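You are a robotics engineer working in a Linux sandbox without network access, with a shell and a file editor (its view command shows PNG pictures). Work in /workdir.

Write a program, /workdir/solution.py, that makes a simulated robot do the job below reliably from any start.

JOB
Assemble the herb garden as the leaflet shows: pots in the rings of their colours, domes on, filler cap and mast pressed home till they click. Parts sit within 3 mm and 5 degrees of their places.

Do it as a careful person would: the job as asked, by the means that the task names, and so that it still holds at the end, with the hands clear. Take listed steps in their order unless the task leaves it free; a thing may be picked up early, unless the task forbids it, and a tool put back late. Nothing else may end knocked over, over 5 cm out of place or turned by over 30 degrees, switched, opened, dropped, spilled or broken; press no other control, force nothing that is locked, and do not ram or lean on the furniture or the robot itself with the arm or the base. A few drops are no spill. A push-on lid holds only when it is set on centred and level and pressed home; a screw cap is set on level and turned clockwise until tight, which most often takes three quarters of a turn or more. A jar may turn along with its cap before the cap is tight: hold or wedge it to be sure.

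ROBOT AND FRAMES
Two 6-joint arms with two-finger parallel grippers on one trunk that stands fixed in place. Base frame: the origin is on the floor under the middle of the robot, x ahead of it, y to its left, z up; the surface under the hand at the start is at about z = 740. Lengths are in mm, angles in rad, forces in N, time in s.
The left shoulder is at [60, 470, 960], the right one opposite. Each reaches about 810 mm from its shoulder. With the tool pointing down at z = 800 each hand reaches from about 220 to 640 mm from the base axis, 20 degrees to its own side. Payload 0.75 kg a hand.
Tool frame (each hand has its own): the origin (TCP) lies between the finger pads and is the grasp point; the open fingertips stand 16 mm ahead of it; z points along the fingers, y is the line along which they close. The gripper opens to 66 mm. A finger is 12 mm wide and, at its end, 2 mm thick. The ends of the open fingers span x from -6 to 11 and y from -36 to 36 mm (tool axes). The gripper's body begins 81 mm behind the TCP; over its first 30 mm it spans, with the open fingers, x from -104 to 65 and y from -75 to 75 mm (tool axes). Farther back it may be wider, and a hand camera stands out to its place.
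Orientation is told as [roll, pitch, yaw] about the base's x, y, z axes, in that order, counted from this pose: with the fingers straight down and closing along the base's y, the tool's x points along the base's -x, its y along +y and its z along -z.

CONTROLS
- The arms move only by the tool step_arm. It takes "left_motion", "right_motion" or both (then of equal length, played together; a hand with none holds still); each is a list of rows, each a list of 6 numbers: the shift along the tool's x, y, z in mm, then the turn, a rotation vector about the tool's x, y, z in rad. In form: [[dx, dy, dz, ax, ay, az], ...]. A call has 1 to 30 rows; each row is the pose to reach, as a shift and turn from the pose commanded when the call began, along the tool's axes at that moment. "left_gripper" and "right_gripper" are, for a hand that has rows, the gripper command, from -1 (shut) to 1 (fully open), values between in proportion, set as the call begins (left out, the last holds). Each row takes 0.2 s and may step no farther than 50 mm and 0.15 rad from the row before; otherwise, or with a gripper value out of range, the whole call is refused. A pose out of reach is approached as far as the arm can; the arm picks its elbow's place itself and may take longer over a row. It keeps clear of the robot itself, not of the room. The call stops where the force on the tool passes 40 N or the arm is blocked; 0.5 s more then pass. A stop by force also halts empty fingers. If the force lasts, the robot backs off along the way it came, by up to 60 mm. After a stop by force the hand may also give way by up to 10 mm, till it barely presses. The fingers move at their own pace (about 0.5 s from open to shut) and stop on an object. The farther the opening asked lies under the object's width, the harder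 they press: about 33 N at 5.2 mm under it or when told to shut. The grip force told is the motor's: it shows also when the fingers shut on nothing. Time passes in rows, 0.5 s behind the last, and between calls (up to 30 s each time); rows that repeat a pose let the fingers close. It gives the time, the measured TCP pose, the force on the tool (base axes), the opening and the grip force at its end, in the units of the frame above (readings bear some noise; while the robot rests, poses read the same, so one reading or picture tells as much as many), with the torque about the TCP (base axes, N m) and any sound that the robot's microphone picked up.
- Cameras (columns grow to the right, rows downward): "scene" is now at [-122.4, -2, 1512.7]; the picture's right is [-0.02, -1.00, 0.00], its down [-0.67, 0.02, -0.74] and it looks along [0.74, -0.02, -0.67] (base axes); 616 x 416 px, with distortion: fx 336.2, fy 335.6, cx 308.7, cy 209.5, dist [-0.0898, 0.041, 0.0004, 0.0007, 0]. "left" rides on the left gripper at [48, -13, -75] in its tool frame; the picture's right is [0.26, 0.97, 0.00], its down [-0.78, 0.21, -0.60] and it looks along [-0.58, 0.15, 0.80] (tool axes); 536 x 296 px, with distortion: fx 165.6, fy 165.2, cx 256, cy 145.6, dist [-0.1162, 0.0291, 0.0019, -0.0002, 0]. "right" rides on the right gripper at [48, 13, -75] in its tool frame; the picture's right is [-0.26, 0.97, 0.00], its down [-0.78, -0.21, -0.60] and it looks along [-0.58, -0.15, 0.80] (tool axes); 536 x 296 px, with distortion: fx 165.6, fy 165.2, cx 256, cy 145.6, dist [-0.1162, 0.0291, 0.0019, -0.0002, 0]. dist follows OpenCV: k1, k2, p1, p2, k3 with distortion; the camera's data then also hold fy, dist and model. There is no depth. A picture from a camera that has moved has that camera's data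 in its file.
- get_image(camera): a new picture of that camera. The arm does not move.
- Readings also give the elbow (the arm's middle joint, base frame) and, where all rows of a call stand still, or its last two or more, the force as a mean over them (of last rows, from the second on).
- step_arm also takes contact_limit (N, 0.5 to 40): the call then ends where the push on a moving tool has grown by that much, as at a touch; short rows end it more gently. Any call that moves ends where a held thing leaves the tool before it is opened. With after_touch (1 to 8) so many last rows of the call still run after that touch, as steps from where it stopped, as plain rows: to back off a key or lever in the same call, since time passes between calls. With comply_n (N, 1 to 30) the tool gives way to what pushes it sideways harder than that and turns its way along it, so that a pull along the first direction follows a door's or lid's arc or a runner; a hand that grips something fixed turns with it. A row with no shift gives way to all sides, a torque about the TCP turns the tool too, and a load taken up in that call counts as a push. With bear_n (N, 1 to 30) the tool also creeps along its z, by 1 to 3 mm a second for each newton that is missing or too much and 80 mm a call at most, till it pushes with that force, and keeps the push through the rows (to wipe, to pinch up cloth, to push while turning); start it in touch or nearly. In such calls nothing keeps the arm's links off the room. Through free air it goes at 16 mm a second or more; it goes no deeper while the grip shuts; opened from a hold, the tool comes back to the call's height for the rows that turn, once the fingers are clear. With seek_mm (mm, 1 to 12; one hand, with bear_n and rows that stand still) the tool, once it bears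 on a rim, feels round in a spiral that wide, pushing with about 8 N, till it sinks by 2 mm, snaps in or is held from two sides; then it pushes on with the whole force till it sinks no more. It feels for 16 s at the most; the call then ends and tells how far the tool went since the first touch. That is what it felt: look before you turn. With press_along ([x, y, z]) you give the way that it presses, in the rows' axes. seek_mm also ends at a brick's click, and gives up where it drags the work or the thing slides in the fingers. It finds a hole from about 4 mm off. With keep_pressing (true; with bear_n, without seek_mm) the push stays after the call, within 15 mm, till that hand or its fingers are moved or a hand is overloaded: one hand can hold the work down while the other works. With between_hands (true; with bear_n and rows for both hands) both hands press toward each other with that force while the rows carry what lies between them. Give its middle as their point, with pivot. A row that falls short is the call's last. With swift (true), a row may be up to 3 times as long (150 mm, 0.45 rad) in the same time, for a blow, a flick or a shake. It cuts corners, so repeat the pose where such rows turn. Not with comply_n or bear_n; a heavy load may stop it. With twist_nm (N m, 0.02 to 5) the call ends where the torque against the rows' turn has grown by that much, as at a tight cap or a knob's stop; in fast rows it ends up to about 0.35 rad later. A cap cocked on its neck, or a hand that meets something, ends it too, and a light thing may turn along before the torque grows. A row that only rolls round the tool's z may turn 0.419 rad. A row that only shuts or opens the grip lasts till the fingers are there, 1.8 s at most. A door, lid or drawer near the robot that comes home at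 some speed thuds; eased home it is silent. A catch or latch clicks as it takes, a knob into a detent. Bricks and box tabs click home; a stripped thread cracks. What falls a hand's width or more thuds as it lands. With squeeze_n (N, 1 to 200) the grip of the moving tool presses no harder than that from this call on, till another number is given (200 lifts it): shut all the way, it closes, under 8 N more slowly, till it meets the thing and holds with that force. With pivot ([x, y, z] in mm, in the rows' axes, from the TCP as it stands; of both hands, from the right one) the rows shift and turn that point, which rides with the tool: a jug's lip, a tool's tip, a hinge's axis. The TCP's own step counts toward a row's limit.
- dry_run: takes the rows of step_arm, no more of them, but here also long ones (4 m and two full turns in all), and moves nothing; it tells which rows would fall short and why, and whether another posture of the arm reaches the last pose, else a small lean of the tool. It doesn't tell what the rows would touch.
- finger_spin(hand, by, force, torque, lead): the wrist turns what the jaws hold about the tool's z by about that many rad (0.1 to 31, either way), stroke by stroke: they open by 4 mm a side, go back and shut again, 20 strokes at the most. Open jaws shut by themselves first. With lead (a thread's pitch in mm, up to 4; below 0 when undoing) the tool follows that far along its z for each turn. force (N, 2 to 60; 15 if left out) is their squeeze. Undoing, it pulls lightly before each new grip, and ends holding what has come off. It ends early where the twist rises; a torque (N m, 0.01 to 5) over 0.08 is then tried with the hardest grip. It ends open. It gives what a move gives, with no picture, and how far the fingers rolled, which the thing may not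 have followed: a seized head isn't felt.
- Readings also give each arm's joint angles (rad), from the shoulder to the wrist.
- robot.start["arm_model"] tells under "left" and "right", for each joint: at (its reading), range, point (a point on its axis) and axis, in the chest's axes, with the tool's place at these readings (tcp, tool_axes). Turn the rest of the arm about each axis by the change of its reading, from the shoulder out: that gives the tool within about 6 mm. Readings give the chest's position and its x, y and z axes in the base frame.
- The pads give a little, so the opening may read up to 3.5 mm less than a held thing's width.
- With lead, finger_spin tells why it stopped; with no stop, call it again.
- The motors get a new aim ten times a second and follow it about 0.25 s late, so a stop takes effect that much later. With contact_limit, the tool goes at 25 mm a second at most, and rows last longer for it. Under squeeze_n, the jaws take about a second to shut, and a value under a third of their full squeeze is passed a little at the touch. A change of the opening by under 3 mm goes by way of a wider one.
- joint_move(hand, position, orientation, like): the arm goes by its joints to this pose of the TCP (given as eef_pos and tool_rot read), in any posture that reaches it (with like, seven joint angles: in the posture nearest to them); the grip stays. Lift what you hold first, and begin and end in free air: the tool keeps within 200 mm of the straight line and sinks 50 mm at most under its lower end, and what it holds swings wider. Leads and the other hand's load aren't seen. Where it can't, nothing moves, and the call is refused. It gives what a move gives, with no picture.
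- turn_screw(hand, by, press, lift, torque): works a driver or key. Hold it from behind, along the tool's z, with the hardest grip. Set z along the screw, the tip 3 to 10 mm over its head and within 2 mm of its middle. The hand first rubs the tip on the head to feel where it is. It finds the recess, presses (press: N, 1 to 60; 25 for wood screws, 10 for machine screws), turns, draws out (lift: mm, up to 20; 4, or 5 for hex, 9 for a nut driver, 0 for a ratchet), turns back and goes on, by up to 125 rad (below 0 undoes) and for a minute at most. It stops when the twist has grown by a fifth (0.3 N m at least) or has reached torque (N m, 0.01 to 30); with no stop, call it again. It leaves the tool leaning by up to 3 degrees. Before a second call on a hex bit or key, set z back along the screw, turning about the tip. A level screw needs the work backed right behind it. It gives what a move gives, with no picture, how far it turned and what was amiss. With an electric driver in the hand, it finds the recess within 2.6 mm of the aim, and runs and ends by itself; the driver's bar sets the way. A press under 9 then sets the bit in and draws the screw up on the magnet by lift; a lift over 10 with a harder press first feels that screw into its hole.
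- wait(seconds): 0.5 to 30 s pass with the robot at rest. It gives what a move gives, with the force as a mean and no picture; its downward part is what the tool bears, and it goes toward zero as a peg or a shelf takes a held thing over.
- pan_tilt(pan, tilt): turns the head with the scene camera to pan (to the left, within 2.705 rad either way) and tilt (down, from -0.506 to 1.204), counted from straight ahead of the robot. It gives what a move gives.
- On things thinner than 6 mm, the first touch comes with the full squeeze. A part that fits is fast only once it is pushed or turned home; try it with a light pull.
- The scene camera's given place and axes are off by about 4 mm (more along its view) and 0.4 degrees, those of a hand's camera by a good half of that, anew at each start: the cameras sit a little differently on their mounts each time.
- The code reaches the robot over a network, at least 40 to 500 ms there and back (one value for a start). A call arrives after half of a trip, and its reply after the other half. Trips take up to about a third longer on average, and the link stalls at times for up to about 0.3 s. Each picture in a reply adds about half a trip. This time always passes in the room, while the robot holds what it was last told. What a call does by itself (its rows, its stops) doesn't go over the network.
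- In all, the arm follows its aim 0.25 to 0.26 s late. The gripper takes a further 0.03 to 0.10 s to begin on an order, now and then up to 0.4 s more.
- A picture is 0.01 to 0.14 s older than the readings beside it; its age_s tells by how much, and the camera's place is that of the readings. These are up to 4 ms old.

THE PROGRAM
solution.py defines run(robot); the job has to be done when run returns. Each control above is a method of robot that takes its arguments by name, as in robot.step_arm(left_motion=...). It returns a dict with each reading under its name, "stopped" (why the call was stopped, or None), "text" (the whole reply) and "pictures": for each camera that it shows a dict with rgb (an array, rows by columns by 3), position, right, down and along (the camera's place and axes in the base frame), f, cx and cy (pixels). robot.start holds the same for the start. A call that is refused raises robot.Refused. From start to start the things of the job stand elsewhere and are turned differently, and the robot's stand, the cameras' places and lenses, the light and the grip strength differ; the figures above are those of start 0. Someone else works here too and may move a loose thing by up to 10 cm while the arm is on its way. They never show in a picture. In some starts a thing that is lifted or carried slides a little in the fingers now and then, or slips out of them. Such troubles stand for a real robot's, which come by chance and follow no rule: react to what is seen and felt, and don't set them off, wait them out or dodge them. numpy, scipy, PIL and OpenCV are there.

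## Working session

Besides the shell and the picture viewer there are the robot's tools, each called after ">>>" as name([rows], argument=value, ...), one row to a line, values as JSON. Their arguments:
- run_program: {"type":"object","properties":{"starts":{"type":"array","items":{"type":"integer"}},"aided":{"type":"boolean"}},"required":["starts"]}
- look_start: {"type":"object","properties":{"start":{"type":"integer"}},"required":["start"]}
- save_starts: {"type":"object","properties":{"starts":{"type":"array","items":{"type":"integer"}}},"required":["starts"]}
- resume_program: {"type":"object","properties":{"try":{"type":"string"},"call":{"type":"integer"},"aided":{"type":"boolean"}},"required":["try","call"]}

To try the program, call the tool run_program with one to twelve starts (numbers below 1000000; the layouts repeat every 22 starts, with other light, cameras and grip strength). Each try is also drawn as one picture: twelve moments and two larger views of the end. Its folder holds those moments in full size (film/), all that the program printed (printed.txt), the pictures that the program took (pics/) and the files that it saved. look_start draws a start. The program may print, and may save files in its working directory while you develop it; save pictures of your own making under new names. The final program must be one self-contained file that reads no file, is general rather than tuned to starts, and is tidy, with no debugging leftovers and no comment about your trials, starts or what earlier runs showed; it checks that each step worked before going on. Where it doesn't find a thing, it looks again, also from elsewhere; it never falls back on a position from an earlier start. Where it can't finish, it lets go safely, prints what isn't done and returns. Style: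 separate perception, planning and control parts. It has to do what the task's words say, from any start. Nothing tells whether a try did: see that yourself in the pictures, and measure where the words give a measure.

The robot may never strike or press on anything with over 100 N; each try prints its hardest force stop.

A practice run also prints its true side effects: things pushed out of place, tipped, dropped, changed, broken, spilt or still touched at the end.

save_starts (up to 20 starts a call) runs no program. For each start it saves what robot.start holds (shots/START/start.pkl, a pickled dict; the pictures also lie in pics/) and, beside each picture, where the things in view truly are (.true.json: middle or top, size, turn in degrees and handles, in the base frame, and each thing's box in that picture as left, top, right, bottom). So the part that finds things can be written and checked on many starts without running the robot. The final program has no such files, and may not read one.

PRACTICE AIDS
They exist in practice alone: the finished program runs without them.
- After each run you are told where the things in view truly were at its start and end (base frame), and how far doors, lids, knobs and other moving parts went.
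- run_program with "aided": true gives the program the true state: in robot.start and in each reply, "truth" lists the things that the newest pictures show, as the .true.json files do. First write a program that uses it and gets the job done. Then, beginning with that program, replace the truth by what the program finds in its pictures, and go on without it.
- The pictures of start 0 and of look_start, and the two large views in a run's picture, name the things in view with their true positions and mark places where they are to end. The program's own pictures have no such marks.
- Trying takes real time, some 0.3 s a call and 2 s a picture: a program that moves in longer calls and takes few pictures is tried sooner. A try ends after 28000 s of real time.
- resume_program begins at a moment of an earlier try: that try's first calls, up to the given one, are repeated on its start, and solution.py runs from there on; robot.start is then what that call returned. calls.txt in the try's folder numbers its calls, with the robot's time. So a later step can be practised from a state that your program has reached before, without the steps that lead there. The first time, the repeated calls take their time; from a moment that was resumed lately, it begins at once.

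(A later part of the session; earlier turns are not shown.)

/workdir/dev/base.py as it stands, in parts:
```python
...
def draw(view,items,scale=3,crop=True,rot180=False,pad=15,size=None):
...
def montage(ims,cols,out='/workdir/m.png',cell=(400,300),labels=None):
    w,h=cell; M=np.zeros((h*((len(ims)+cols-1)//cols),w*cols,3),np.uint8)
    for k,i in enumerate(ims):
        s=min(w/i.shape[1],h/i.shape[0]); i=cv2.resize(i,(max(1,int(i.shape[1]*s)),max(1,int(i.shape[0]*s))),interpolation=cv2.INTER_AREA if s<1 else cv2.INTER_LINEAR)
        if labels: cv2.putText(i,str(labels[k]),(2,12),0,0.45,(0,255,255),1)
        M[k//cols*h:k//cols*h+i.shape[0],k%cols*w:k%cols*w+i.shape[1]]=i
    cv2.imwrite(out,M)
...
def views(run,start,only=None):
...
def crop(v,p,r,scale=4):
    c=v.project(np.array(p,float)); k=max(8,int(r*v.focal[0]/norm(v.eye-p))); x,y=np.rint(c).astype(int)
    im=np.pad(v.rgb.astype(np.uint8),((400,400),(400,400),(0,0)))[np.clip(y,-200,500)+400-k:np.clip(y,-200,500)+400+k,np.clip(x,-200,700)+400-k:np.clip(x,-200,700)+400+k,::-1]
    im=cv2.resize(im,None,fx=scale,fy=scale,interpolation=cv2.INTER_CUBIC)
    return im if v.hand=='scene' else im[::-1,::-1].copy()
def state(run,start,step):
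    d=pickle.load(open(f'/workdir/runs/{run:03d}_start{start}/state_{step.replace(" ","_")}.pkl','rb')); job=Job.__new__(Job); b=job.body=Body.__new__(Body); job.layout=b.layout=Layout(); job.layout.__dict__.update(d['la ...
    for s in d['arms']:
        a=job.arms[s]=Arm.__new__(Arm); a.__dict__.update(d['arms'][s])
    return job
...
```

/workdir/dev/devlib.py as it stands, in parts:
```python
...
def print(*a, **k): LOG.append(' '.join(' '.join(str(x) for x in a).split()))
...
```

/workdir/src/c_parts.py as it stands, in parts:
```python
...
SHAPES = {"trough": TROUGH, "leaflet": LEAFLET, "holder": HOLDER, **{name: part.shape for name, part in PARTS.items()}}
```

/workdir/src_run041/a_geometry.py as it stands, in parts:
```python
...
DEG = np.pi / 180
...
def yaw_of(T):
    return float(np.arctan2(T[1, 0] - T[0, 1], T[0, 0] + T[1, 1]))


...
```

```bash
cd /workdir; cp -r src src_run053; ls runs/053_start1123; grep -n "green pot" runs/053_start1123/log.txt | head -5; awk '/== green pot/{f=1} f' runs/053_start1123/log.txt | cut -c1-220 | head -120; cat dev/devlib.py | head -150
```

```text
calls.txt
film
film.png
log.pkl
log.txt
pics
printed.txt
solution.py
state_calibration.pkl
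state_cap.pkl
state_deck.pkl
state_drawing.pkl
state_float.pkl
state_green_pot.pkl
state_green_pot1.pkl
state_green_pot2.pkl
state_green_pot3.pkl
state_green_pot4.pkl
state_green_pot5.pkl
state_pressing_cap.pkl
4:cal [array([-0.06, -0.44, 0.24, 0.77, 0.13, 1.05]), array([ 0.19, -0.46, 0.42, -0.13, 0.17, 1.7 ])] trough 0.91/400 | trough 0.85/315 | trough 0.84/358 | trough 0.90/421 | trough 0.92/373 | trough 0.88/410 | trough 0.72/280 | trough 0.91/310 | trough 0.87/369 | trough 0.95/390 | trough 0.57/319 trough 1, deck 2, green pot 2, yellow pot 1, purple pot 2, float 2, cap 1, lamp 2, green dome 1, yellow dome 1, purple dome 2, mast 2
64:== green pot: call 188, t=313
67:v86 close_in green pot [-1.15 1.06 -0.8 0.13 0.11 0.15] lean 30 green pot 0.77/152 | green pot 0.87/162 | green pot 0.84/151 | green pot 0.83/154 | green pot 0.83/152
68:v87 holds green pot opening 54.1 tilt 0.3 slip [ 1.71 -0.27 -0.29] 0.2 green pot 0.85/133
70:green pot, attempt 1: stopped in row 12 (right hand): the held thing left the tool; the commanded pose is now the measured one
== green pot: call 188, t=313
v80 search ['trough'] missing ['trough']
v81 search ['trough'] missing []
v86 close_in green pot [-1.15 1.06 -0.8 0.13 0.11 0.15] lean 30 green pot 0.77/152 | green pot 0.87/162 | green pot 0.84/151 | green pot 0.83/154 | green pot 0.83/152
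v87 holds green pot opening 54.1 tilt 0.3 slip [ 1.71 -0.27 -0.29] 0.2 green pot 0.85/133
[207 step_arm] ['heard: thud', 'stopped in row 12 (right hand): the held thing left the tool; the commanded pose is now the measured one']
green pot, attempt 1: stopped in row 12 (right hand): the held thing left the tool; the commanded pose is now the measured one
SETBACK
While backing off: the green pot has slipped out of the hand
== green pot1: call 212, t=350
v88 search ['trough', 'holder', 'green pot'] missing ['trough']
v89 search ['green pot'] missing []
inspected green pot [ 369.91 -311.28 777.5 ] (370 -311 740) tilt 0 TRUE [([373.0, -310.0, 777.0], 0)]
v90 search ['trough'] missing []
v95 close_in green pot [-1.64 1.16 -1.81 0.13 0.26 0.29] lean 30 green pot 0.79/157 | green pot 0.85/159 | green pot 0.83/151 | green pot 0.81/147 | green pot 0.83/151
v96 holds green pot opening 53.1 tilt 0.9 slip [ 0.72 -0.33 -0.8 ] 0.7 green pot 0.85/125
green pot, attempt 2: no clear way for the right arm
SETBACK
v97 holds green pot opening 53.1 tilt 1.1 slip [ 0.07 0.06 -0.14] 0.3 green pot 0.89/131
v98 holds green pot opening 53.1 tilt 1.3 slip [ 0.02 0.05 -0.1 ] 0.1 green pot 0.88/130
v99 holds green pot opening 53.1 tilt 1.4 slip [-0.01 0. -0.03] 0.1 green pot 0.88/130
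put down [('green pot', '(637 -412 740) tilt 0')] lean 30
== green pot2: call 245, t=410
v100 search ['trough', 'holder', 'green pot'] missing ['trough']
v101 search ['green pot'] missing []
inspected green pot [ 640.34 -406.8 777.5 ] (640 -407 740) tilt 0 TRUE [([642.0, -408.0, 777.0], 0)]
v102 search ['trough'] missing []
green pot, attempt 3: the green pot is not where it was
SETBACK green pot 0.79/158 | green pot 0.79/148 | green pot 0.19/30
== green pot3: call 263, t=446
v106 search ['trough', 'green pot', 'holder'] missing ['trough']
v107 search ['green pot'] missing []
inspected green pot [ 641.78 -413.08 777.5 ] (642 -413 740) tilt 0 TRUE [([643.0, -414.0, 777.0], 0)]
v108 search ['trough'] missing []
green pot, attempt 4: the green pot is not where it was
SETBACK green pot 0.80/163 | green pot 0.78/146 | green pot 0.17/29
== green pot4: call 281, t=483
v112 search ['trough', 'green pot', 'holder'] missing ['trough']
v113 search ['green pot'] missing []
inspected green pot [ 650.8 -390.98 777.5 ] (651 -391 740) tilt 0 TRUE [([652.0, -392.0, 777.0], 0)]
v114 search ['trough'] missing []
green pot, attempt 5: the green pot is not where it was
SETBACK green pot 0.82/163 | green pot 0.76/142 | green pot 0.21/39
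== green pot5: call 299, t=521
v118 search ['trough', 'green pot', 'holder'] missing ['trough']
v119 search ['green pot'] missing []
inspected green pot [ 652.55 -408.37 765.61] (653 -371 759) tilt 80 TRUE [([654.0, -409.0, 766.0], 80)]
v120 search ['trough'] missing []
v125 close_in green pot [-1.94 2.9 -1.06 -0.1 0.59 0.38] lean 33 green pot 0.79/156 | green pot 0.75/145 | green pot 0.76/138 | green pot 0.74/134 | green pot 0.71/129
v126 holds green pot opening 53.7 tilt 77.7 slip [ 0.95 -1.01 0.6 ] 4.0 green pot 0.53/82 | green pot 0.66/99 | green pot 0.66/99 | green pot 0.66/102 | green pot 0.67/102
green pot, attempt 6: no clear way for the right arm
SETBACK
v127 holds green pot opening 53.7 tilt 77.7 slip [ 0.02 -0.02 0.01] 0.1 green pot 0.67/102 | green pot 0.67/102 | green pot 0.63/94 | green pot 0.66/97
v128 holds green pot opening 53.7 tilt 79.8 slip [-0.33 0.16 -0.55] 2.1 green pot 0.68/102 | green pot 0.67/100 | green pot 0.68/102 | green pot 0.70/105
v129 holds green pot opening 53.7 tilt 79.8 slip [ 0.01 -0. -0.01] 0.1 green pot 0.69/103 | green pot 0.69/103 | green pot 0.70/104 | green pot 0.71/107
put down [('green pot', '(637 -412 740) tilt 0')] lean 50
Not done: green pot, yellow pot, purple pot, green dome, yellow dome, purple dome, mast, pressing mast, lamp, pressing lamp
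{'float': 'TRUE [0. 0.5 0. ] tilt 0', 'deck': 'TRUE [-0. 0.5 0. ] tilt 0', 'cap': 'TRUE [1. 1.5 0.2] tilt 0'}
real 527 s


# ---- development aids ----
import pickle, time, traceback, sys
np.set_printoptions(precision=2, suppress=True, linewidth=200)
VIEWS, CALLS, TAG = [], [], ['']
say = print
def wrap(angle, period=2 * np.pi): return (angle + period / 2) % period - period / 2
LOG = []
def print(*a, **k): LOG.append(' '.join(' '.join(str(x) for x in a).split()))
class Logged:
    def __init__(s, r): s.r = r; s.start = r.start; s.Refused = r.Refused
    def __getattr__(s, name):
        def call(**k):
            o = getattr(s.r, name)(**k)
            CALLS.append(dict(name=name, args=k, tag=TAG[0], out={a: b for a, b in o.items() if a != 'pictures'}))
            if name == 'get_image' and k['camera'] == 'scene':
                VIEWS.append(dict(hand='scene', pic=o['pictures']['scene'], tag=TAG[0], truth=o.get('truth'), call=len(CALLS)))
            if name == 'get_image': s.last_image = o
            if name not in ('get_image',):
                ex = [l for l in o['text'].split('\n') if l.strip() and not l.startswith(('left_', 'right_', 'chest', 'head', 'time_s', 'truth', 'left joints', 'right joints'))]
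                if ex or o.get('stopped'): print('   [%d %s]' % (CALL0[0] + len(CALLS), name), str(ex)[:200])
            return o
        return call
_look = Arm.look
def look(self):
    v = _look(self); o = self.link.robot.last_image
    VIEWS.append(dict(hand=self.side, pic=o['pictures'][self.side], tool=v.tool, read_q=self.read_q.copy(), mount=self.camera.mount, opening=self.opening, tag=TAG[0], truth=o.get('truth'), call=len(CALLS)))
    return v
Arm.look = look
def dump(extra=None):
    open('log.txt', 'w').write('\n'.join(LOG) + '\n')
    pickle.dump(dict(views=VIEWS, calls=CALLS, extra=extra), open('log.pkl', 'wb'))
NAMES = {'herb trough': 'trough', 'pot deck': 'deck', 'grow lamp': 'lamp', 'lamp mast': 'mast', 'mast holder': 'holder', 'float gauge': 'float', 'filler cap': 'cap', 'basil pot': 'green pot', 'thyme pot': 'yellow pot', 'sage pot': 'purple pot', 'seedling dome': 'dome'}
def truth_poses(truth):
    out = {}; k = 0
    for t in truth:
        n = NAMES.get(t['name'])
        if n is None: continue
        if n == 'dome': n = list(RING_XY)[k] + ' dome'; k += 1
        T = upright(t['centre'][0], t['centre'][1], t['foot_top_z'][0], t['yaw'] * DEG)
        out[n] = T @ pose((0, {'trough': -18.5, 'lamp': 39.5}.get(n, 0), 0))
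    return out
def deg(t): return np.r_[t[:3], t[3:] / DEG]

def wrap_print(cls, name, fn):
    old = getattr(cls, name)
    def new(self, *a, **k):
        r = old(self, *a, **k); fn(self, r, *a, **k); return r
    setattr(cls, name, new)
FITS = []
wrap_print(Arm, 'note', lambda self, r, reply: setattr(self, 'reply', reply))
_locate = locate
def locate(views, shape, prior):
    f = _locate(views, shape, prior); n = [k for k, s in SHAPES.items() if s is shape]
    if n and VIEWS:
        VIEWS[-1].setdefault('fits', []).append((n[0], f.T, f.support, f.count, prior.T)); FITS.append('%s %.2f/%d' % (n[0], f.support, f.count))
    return f
def fits():
    s = ' | '.join(FITS); FITS.clear(); return s
def _m(self, r, **k):
    rel = self.offset(); arm = self.arm
    print('  v%d off' % (len(VIEWS) - 1), rel[:3, 3], 'rot', np.array([rel[0, 2], rel[1, 2], wrap(yaw_of(rel), 2 * np.pi / len(self.part.turns))]) / DEG, 'F', arm.reply[arm.side + '_contact_force'], fits(), true_offset(arm.link.robot.last_image.get('truth'), self.name))
def true_offset(truth, name):
    if not truth: return ''
    key = 'seedling dome' if 'dome' in name else [k for k, v in NAMES.items() if v == name][0]
    W = truth_poses(truth); ts = [t for t in truth if t['name'] == key]
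    if 'trough' not in W or not ts: return ''
    S = W['trough']; chainl = []; n = name
    while n != 'trough': chainl.append(n); n = PARTS[n].base
    for n in chainl[::-1]: S = S @ PARTS[n].seat
    if name == 'lamp': S = S @ pose((0, -39.5, 0))
    t = min(ts, key=lambda t: norm(t['centre'] - S[:3, 3]))
    return 'TRUE %s tilt %s' % (apply(inv(S), t['centre']) - Z * t['size'][2] / 2, t['tilt'])
wrap_print(Fitting, 'measure', _m)
wrap_print(Job, 'close_in', lambda self, r, arm, name, grip, **k: print('  v%d close_in' % (len(VIEWS) - 1), name, deg(twist_between(r @ grip, arm.tool)), 'lean %.0f' % (np.arccos(-arm.tool[2, 2]) / DEG), fits()))
wrap_print(Body, 'check_hold', lambda self, r, arm: print('  v%d holds' % (len(VIEWS) - 1), arm.cargo, 'opening', arm.opening, 'tilt %.1f' % (tilt_of(arm.tool @ arm.held) / DEG), 'slip', apply(r, PINCH) - PINCH, '%.1f' % (norm(rotvec(r[:3, :3])) / DEG), fits()))
wrap_print(Body, 'calibrate', lambda self, r: print('cal', [a.offsets / DEG for a in self.arms.values()], fits()[-250:], errors(self)))
wrap_print(Job, 'seen_offset', lambda self, r, name, eye: print('  v%d seated' % (len(VIEWS) - 1), None if r is None else deg(twist_between(np.eye(4), r)), fits()))
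def errors(body):
    t = body.link.robot.last_image.get('truth')
    if not t: return ''
    W = truth_poses(t); out = []
    for n, T in body.layout.where.items():
        if n in W and n not in body.layout.fitted:
            R = min((W[m] for m in W if 'dome' in m), key=lambda R: norm(T - R)) if 'dome' in n else W[n]
            out.append('%s %.0f' % (n, norm((T - R)[:2, 3])))
    return ', '.join(out)
_search = search
def search(layout, view, screens, names):
    r = _search(layout, view, screens, names); fits(); print('  v%d search' % (len(VIEWS) - 1), names if len(names) < 10 else 'all', 'missing', r); return r
def _t(T): return '(%.0f %.0f %.0f) tilt %.0f' % (*T[:3, 3], tilt_of(T) / DEG)
def _truth(job, name):
    key = 'seedling dome' if 'dome' in name else [k for k, v in NAMES.items() if v == name][0]
    return [(t['centre'], t['tilt']) for t in job.link.robot.last_image.get('truth') or [] if t['name'] == key]
wrap_print(Body, 'inspect', lambda self, r, name: print('  inspected', name, SHAPES[name].middle(self.layout.where[name]), _t(self.layout.where[name]), 'TRUE', _truth(self, name)))
wrap_print(Job, 'put_down', lambda self, r, arm: print('  put down', [(n, _t(T)) for n, T in self.layout.where.items() if n in self.layout.handled and n not in self.layout.fitted], 'lean %.0f' % (np.arccos(-arm.tool[2, 2]) / DEG)))
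def report(job):
    t = job.link.robot.get_image(camera='scene').get('truth')
    return {n: true_offset(t, n) for n in job.layout.fitted} if t else {}
CALL0 = [0]
def save_state(job, key):
    d = dict(layout=job.layout.__dict__, arms={s: {k: v for k, v in a.__dict__.items() if k not in ('link', 'camera', 'reply')} for s, a in job.arms.items()},
             cams={s: {k: v for k, v in a.camera.__dict__.items() if k != 'masks'} for s, a in job.arms.items()}, call=CALL0[0] + len(CALLS),
             body={k: v for k, v in job.body.__dict__.items() if k not in ('link', 'arms', 'layout')})
    open('state_%s.pkl' % key.replace(' ', '_'), 'wb').write(pickle.dumps(d)); print('== %s: call %d, t=%.0f' % (key, d['call'], max([0] + [c['out'].get('time_s', 0) for c in CALLS[-6:]])))
def load_state(robot, path):
    d = pickle.load(open(path, 'rb')); job = Job.__new__(Job); body = job.body = Body.__new__(Body); body.head = Body.HEAD_POSES[0]; body.head_mount = np.eye(4); body.__dict__.update(d.get('body', {}))
    job.link = body.link = Link(robot); job.layout = body.layout = Layout(); job.layout.__dict__.update(d['layout']); job.arms = body.arms = {}; CALL0[0] = d['call']
    for s in d['arms']:
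        a = job.arms[s] = Arm.__new__(Arm); a.__dict__.update(d['arms'][s]); a.link = job.link; job.link.arms.append(a); a.camera = HandCamera.__new__(HandCamera); a.camera.__dict__.update(d['cams'][s]); a.camera.masks = {}; a.reply = {}
    return job
JOB = [None]; COUNT = {}
_attempt, _survey, _recover = Job.attempt, Body.survey, Job.recover
def attempt(self, title, step):
    JOB[0] = self; TAG[0] = title.split(' the')[0]; return _attempt(self, title, step)
def survey(self, *a, **k):
    n = COUNT[TAG[0]] = COUNT.get(TAG[0], -1) + 1; save_state(JOB[0], TAG[0] + str(n or '')); _survey(self, *a, **k); fits()
def recover(self, regrip):
    say(LOG[-1][:150]); print('SETBACK', fits(), '' if sys.exc_info()[0] is Setback else traceback.format_exc()[-600:]); _recover(self, regrip)
Job.attempt, Body.survey, Job.recover = attempt, survey, recover
def run(robot):
    robot = Logged(robot); t0 = time.time()
    try:
        if RESUME:
            job = load_state(robot, '/workdir/runs/%s/state_%s.pkl' % (RESUME[0], RESUME[1].replace(' ', '_'))); steps = job.steps()
            if 'HOOK' in globals(): HOOK(job)
            steps = steps[[RESUME[1].startswith(t.split(' the')[0]) for t, _ in steps].index(True):][:RESUME[2] if len(RESUME) > 2 else 99]
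            say('done' if all(job.attempt(*s) for s in steps) else 'FAILED')
        else:
            job = Job(robot); job.assemble(); say(LOG[-1])
        print(report(job))
    except Exception: print(traceback.format_exc()); say('CRASH', traceback.format_exc()[-200:])
    print('real %.0f s' % (time.time() - t0)); dump()
wrap_print(Fitting, 'insert', lambda self, r, aim: print('  INSERT', self.name, r))
_press = Arm.press
def press(self, depth, newtons):
    a = self.tool; _press(self, depth, newtons); print('  PRESS %.1f %d moved' % (depth, newtons), apply(self.tool, FINGERTIP) - apply(a, FINGERTIP), 'F', self.reply[self.side + '_contact_force'], self.link.catch)
Arm.press = press
```

View /workdir/runs/053_start1123/film.png

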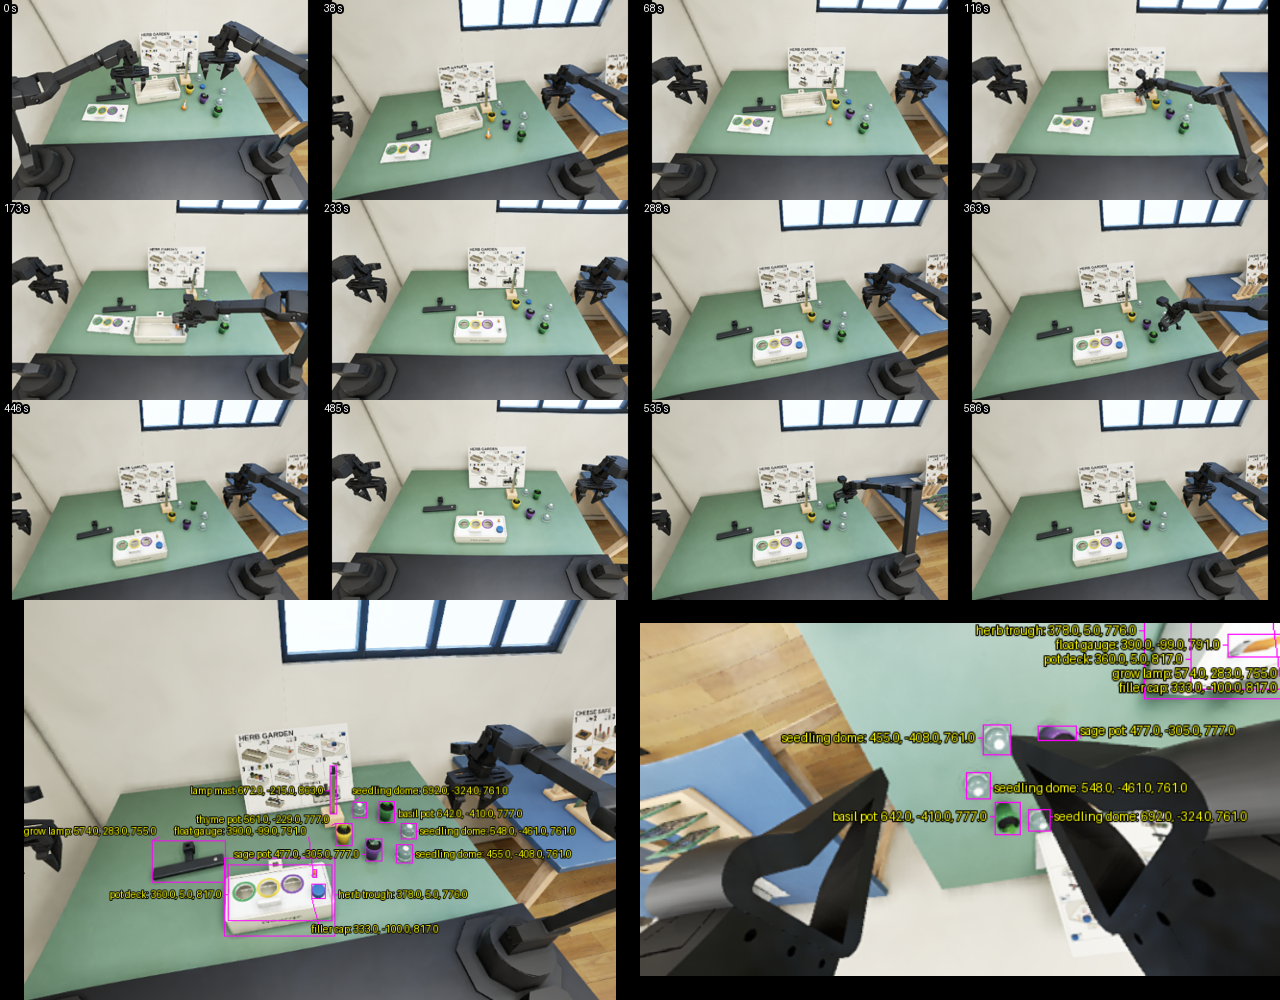

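```bash
cd /workdir/dev; cat > t1.py <<'E'
from base import *
for st in ('cap','pressing cap','green pot','green pot1','green pot2','green pot3'):
    j=state(53,1123,st); print(st,{n:(np.round(T[:3,3]).astype(int).tolist(),round(yaw_of(T)/DEG)) for n,T in j.layout.where.items() if n in('trough','deck','holder','mast','leaflet','cap','green pot')})
idx=[80,81,88,90,103,104,105,111,117]
V=views(53,1123,only=idx); ims=[]
for k in idx:
    v=V[k]; f=v.e.get('fits',[])
    if v.hand=='scene':
        print(k,[(n,np.round(T[:2,3]),round(yaw_of(T)/DEG),round(s,2),c) for n,T,s,c,_ in f if n=='trough'])
        ims.append(crop(v,(380,0,800),220))
    else: ims.append(draw(v,[(SHAPES[f[-1][0]],f[-1][1])],crop=False,rot180=True))
montage(ims,3,cell=(520,330),labels=idx)
E
python t1.py; head -64 ../runs/053_start1123/log.txt | grep -n search | cut -c1-200; cat ../src/g_routes.py
```

```text
cap {'trough': ([358, 1, 740], -89), 'green pot': ([371, -361, 740], 0), 'cap': ([608, -332, 740], 0), 'leaflet': ([764, -118, 740], -88), 'holder': ([675, -214, 740], 9), 'mast': ([674, -215, 748], 9), 'deck': ([358, 1, 802], -89)}
pressing cap {'trough': ([360, 3, 740], -90), 'green pot': ([371, -361, 740], 0), 'leaflet': ([764, -118, 740], -88), 'holder': ([675, -214, 740], 9), 'mast': ([674, -215, 748], 9), 'deck': ([360, 3, 802], -90), 'cap': ([333, -101, 808], -90)}
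green pot {'trough': ([360, 3, 740], -90), 'green pot': ([371, -361, 740], 0), 'leaflet': ([764, -118, 740], -88), 'holder': ([675, -214, 740], 9), 'mast': ([674, -215, 748], 9), 'deck': ([360, 3, 802], -90), 'cap': ([332, -101, 808], -89)}
green pot1 {'trough': ([360, 3, 740], -89), 'leaflet': ([764, -118, 740], -88), 'holder': ([675, -214, 740], 9), 'mast': ([674, -215, 748], 9), 'deck': ([360, 3, 802], -89), 'cap': ([332, -102, 808], -89)}
green pot2 {'trough': ([360, 3, 740], -90), 'leaflet': ([764, -118, 740], -88), 'mast': ([674, -215, 748], 9), 'deck': ([360, 3, 802], -90), 'cap': ([332, -102, 808], -89), 'holder': ([671, -215, 740], 0), 'green pot': ([637, -412, 740], 0)}
green pot3 {'trough': ([360, 3, 740], -89), 'leaflet': ([764, -118, 740], -88), 'mast': ([674, -215, 748], 9), 'deck': ([360, 3, 802], -89), 'cap': ([332, -102, 808], -89), 'green pot': ([641, -407, 740], 0), 'holder': ([671, -215, 740], 0)}
80 [('trough', array([360.,   4.]), -89, 0.34, 166), ('trough', array([363., -32.]), -89, 0.19, 121), ('trough', array([326.,   4.]), -90, 0.37, 182), ('trough', array([361.,  46.]), -89, 0.17, 101), ('trough', array([360.,   4.]), -89, 0.33, 166), ('trough', array([360.,   4.]), -89, 0.33, 165), ('trough', array([363., -32.]), -89, 0.18, 111), ('trough', array([387.,   3.]), -111, 0.15, 90), ('trough', array([399.,   3.]), -92, 0.14, 70), ('trough', array([364., -74.]), -89, 0.16, 101), ('trough', array([326.,   4.]), -90, 0.37, 184), ('trough', array([352.,  -9.]), -118, 0.16, 92)]
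81 [('trough', array([360.,   3.]), -89, 0.57, 285), ('trough', array([360., -25.]), -89, 0.37, 186), ('trough', array([348.,   7.]), -74, 0.23, 120), ('trough', array([360.,  46.]), -90, 0.31, 159), ('trough', array([360.,   3.]), -90, 0.58, 290), ('trough', array([360.,   3.]), -89, 0.57, 280), ('trough', array([388., -15.]), -106, 0.17, 100), ('trough', array([360., -76.]), -90, 0.27, 133), ('trough', array([386.,   3.]), -90, 0.22, 129), ('trough', array([327.,   3.]), -90, 0.39, 192), ('trough', array([327.,   3.]), -90, 0.39, 191), ('trough', array([360., -15.]), -123, 0.14, 78)]
88 [('trough', array([360.,   4.]), -90, 0.36, 195), ('trough', array([362., -30.]), -90, 0.15, 81), ('trough', array([360.,  45.]), -90, 0.14, 76), ('trough', array([349.,   8.]), -75, 0.2, 107), ('trough', array([360.,   4.]), -90, 0.36, 195), ('trough', array([360.,   4.]), -90, 0.35, 189), ('trough', array([359., -23.]), -90, 0.19, 111), ('trough', array([326.,   4.]), -89, 0.35, 172), ('trough', array([388.,   2.]), -111, 0.13, 85), ('trough', array([360., -75.]), -90, 0.12, 65), ('trough', array([396.,   4.]), -90, 0.13, 73), ('trough', array([326.,   4.]), -90, 0.35, 170)]
90 [('trough', array([360.,   3.]), -90, 0.58, 289), ('trough', array([360., -24.]), -90, 0.36, 179), ('trough', array([348.,   7.]), -75, 0.23, 120), ('trough', array([360.,  46.]), -90, 0.32, 163), ('trough', array([360.,   3.]), -90, 0.58, 288), ('trough', array([360.,   3.]), -89, 0.58, 289), ('trough', array([387.,   2.]), -111, 0.16, 95), ('trough', array([361., -76.]), -90, 0.29, 143), ('trough', array([386.,   3.]), -90, 0.22, 127), ('trough', array([327.,   3.]), -90, 0.39, 193), ('trough', array([327.,   3.]), -90, 0.39, 193), ('trough', array([352., -10.]), -118, 0.18, 97)]
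2:v0 search all missing ['holder', 'mast']
3:v1 search ['holder', 'mast'] missing []
45:v60 search ['trough'] missing ['trough']
46:v61 search ['trough'] missing []
60:v73 search ['trough'] missing ['trough']
61:v74 search ['trough'] missing []


REACH = 597.0
EASY_REACH = 575.0
CRUISE_Z = TABLE_Z + 125
ROUTE_MARGIN = 30.0


def bearing(side, point):
    return float(np.arctan2(*(point[:2] - SHOULDER[side][:2])[::-1]))


def stretch(side, tool):
    return norm(tool[:3, 3] - HAND * tool[:3, 2] - SHOULDER[side])


def posture(side, tool, near=np.array([0.0, 0, 1.5, 0, 1.2, 0]), spare=1.0):
    """Joint angles for the pose that keep some reserve (spare from 0 to 1) to the arm's limits, or None."""
    wrist = tool[:3, 3] - HAND * tool[:3, 2] - SHOULDER[side]
    if not 250 + 30 * spare < norm(wrist) < REACH + 7 * (1 - spare) or norm(wrist[:2]) < 170 + 30 * spare:
        return None
    q = joint_angles(side, tool, near)
    if q is None or abs(q[4]) < 0.1 * spare or np.minimum(q - JOINT_LOW, JOINT_HIGH - q).min() < 0.03 * spare:
        return None
    return q


def drawn_in(side, tool, limit=EASY_REACH, least=0.0):
    """The pose, shifted level toward the shoulder as far as it takes to reach it."""
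    wrist = tool[:3, 3] - HAND * tool[:3, 2] - SHOULDER[side]
    excess = norm(wrist[:2]) - np.sqrt(max(limit ** 2 - wrist[2] ** 2, 1.0))
    return shifted(tool, -max(excess, least) * unit(wrist * (1, 1, 0)))


def viewpoint(side, target, distance, heading, lean, spin=0.0):
    """A tool pose whose camera has the target in the clear, ahead of the fingers."""
    tool = leaning((0, 0, 0), heading, lean, spin)
    camera = np.array([48, 13 if side == "right" else -13, -75])
    return drawn_in(side, shifted(tool, target - apply(tool, camera + distance * (rot(-Y * 18 * DEG) @ Z))))


def straight(start, goal, step=25.0):
    """The poses after the start on the straight way to the goal."""
    twist = twist_between(start, goal)
    count = int(max(1, np.ceil(norm(twist[:3]) / step), np.ceil(norm(twist[3:]) / (0.004 * step))))
    return [nudged(start, twist * k / count) for k in range(1, count + 1)]


def follow(side, q, poses, spare=1.0):
    """The joint angles that go through the poses without a jump, or None."""
    path = []
    for tool in poses:
        following = posture(side, tool, q, spare)
        if following is None or np.abs(following - q).max() > 0.45:
            return None
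        path.append(q := following)
    return path


def finger_points():
    lines = [((x0, y0, 15.6), (x1, y1, z1)) for x0, x1, z1 in ((-3, -25, -52), (3.6, 0, -48), (9.5, 21, -40))
             for y0, y1 in ((0, 5.5), (3.2, 26.5))]
    blade = np.vstack([np.linspace(a, b, 9) for a, b in lines])
    return np.vstack([blade, lattice((-20, 3, 26), (7, 26.5), (-55, -70))])


FINGER_POINTS = finger_points()
HAND_BALLS = np.array([(x, y, -96, 17) for x in (-25, 0, 25) for y in np.linspace(-60, 60, 6)]
                      + [(48, y, -86, 19) for y in (-13, 13)]
                      + [(x, y, z, 20) for x in (-55, -85) for y in (-12, 12) for z in (-100, -130)]
                      + [(0, 0, -140, 45), (0, 0, -195, 45)], float)


def arm_balls(side, q, opening, cargo=None):
    """Rows of x, y, z and radius that cover the arm and its cargo (points in the tool frame)."""
    tool, points, _ = chain(side, q)
    finger = FINGER_POINTS + Y * opening / 2
    dots = np.vstack([finger, finger * (1, -1, 1)] + ([] if cargo is None else [cargo]))
    links = np.vstack([np.linspace(points[1], points[2], 5)[1:], np.linspace(points[2], points[3], 6)])
    return np.vstack([np.c_[apply(tool, dots), np.zeros(len(dots))],
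                      np.c_[apply(tool, HAND_BALLS[:, :3]), HAND_BALLS[:, 3]],
                      np.c_[links, np.full(len(links), 42.0)]])


def clearance(things, centres, radii=0.0):
    """How far each ball is from the posed shapes, up to 50 mm."""
    radii = np.broadcast_to(radii, len(centres))
    gap = np.full(len(centres), 50.0)
    for shape, T in things:
        (low, high), local = shape.bounds, apply(inv(T), centres)
        near = np.flatnonzero(np.maximum.reduce([*(low - local).T, *(local - high).T]) < radii + 50)
        if len(near):
            distance = np.min([solid.distance(local[near]) for solid in shape.solids], axis=0)
            gap[near] = np.minimum(gap[near], distance - radii[near])
    return gap


class Room:
    """What an arm must keep clear of: the table, its own stand, posed shapes and the other arm."""

    def __init__(self, things, other_arm):
        self.things = things + [(STAND, np.eye(4))]
        self.other_arm = other_arm[other_arm[:, 3] > 0]

    def gaps(self, balls):
        """The least clearance of each set of balls."""
        balls = np.asarray(balls)
        centres, radii = balls[..., :3].reshape(-1, 3), balls[..., 3].ravel()
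        apart = (cdist(centres, self.other_arm[:, :3]) - self.other_arm[:, 3]).min(1) - 15
        gap = np.minimum(clearance(self.things, centres, radii), np.minimum(apart, centres[:, 2] - TABLE_Z) - radii)
        return gap.reshape(len(balls), -1).min(1)


def leg(side, q, last):
    """Joint angles on to the last: on the straight way, or by the joints where the wrist would turn over on it."""
    path = follow(side, q, straight(chain(side, q)[0], chain(side, last)[0]), 0.5)
    if path is None or not np.allclose(path[-1], last):
        path = list(np.linspace(q, last, 2 + int(np.abs(last - q).max() / 0.07))[1:])
    return path


def route(side, q, goal, room, opening, cargo):
    """Joint angles along a way to the goal that keeps clear of the room, or None."""
    start, last = chain(side, q)[0], posture(side, goal, spare=0.5)
    if last is None:
        return None
    near = norm((goal - start)[:2, 3]) < 60
    ways = [[last]] if near or min(start[2, 3], goal[2, 3]) > CRUISE_Z else []
    lifts = [(rise, back) for rise in (0, 40, 80, 130, 200, 280) for back in (0, 60, 140)]
    for rise, back in sorted(lifts, key=lambda lift: lift[0] + 1.5 * lift[1]):
        height = min(max(start[2, 3], goal[2, 3], 0 if near else CRUISE_Z) + rise, 1120)
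        above = [posture(side, drawn_in(side, lifted(T, max(height - T[2, 3], 0)), REACH - 10, back), like, 0.5)
                 for T, like in ((start, q), (goal, last))]
        ways += [[above[1], last], [above[0], last], above + [last]]
    ends = [arm_balls(side, end, opening, cargo) for end in (q, last)]
    first_gap, last_gap = room.gaps(ends)
    best, least_lack = None, 0.6
    for way in ways:
        if any(stop is None for stop in way):
            continue
        path = [q]
        for stop in way:
            path += leg(side, path[-1], stop)
        dense = np.array([p for a, b in zip(path, path[1:]) for p in ((a + b) / 2, b)])
        balls = np.array([arm_balls(side, p, opening, cargo) for p in dense])
        tips = balls[:, 0, :3]
        near_start = first_gap - 2 + 0.15 * np.linalg.norm(tips - ends[0][0, :3], axis=1)
        near_goal = last_gap - 2 + 0.15 * np.linalg.norm(tips - ends[1][0, :3], axis=1)
        wanted = np.minimum(ROUTE_MARGIN, np.minimum(near_start, near_goal))
        lack = ((wanted - room.gaps(balls)) / np.maximum(wanted, 4.0)).max()
        if lack <= 0:
            return path[1:]
        if lack < least_lack:
            best, least_lack = path[1:], lack
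    return best
```

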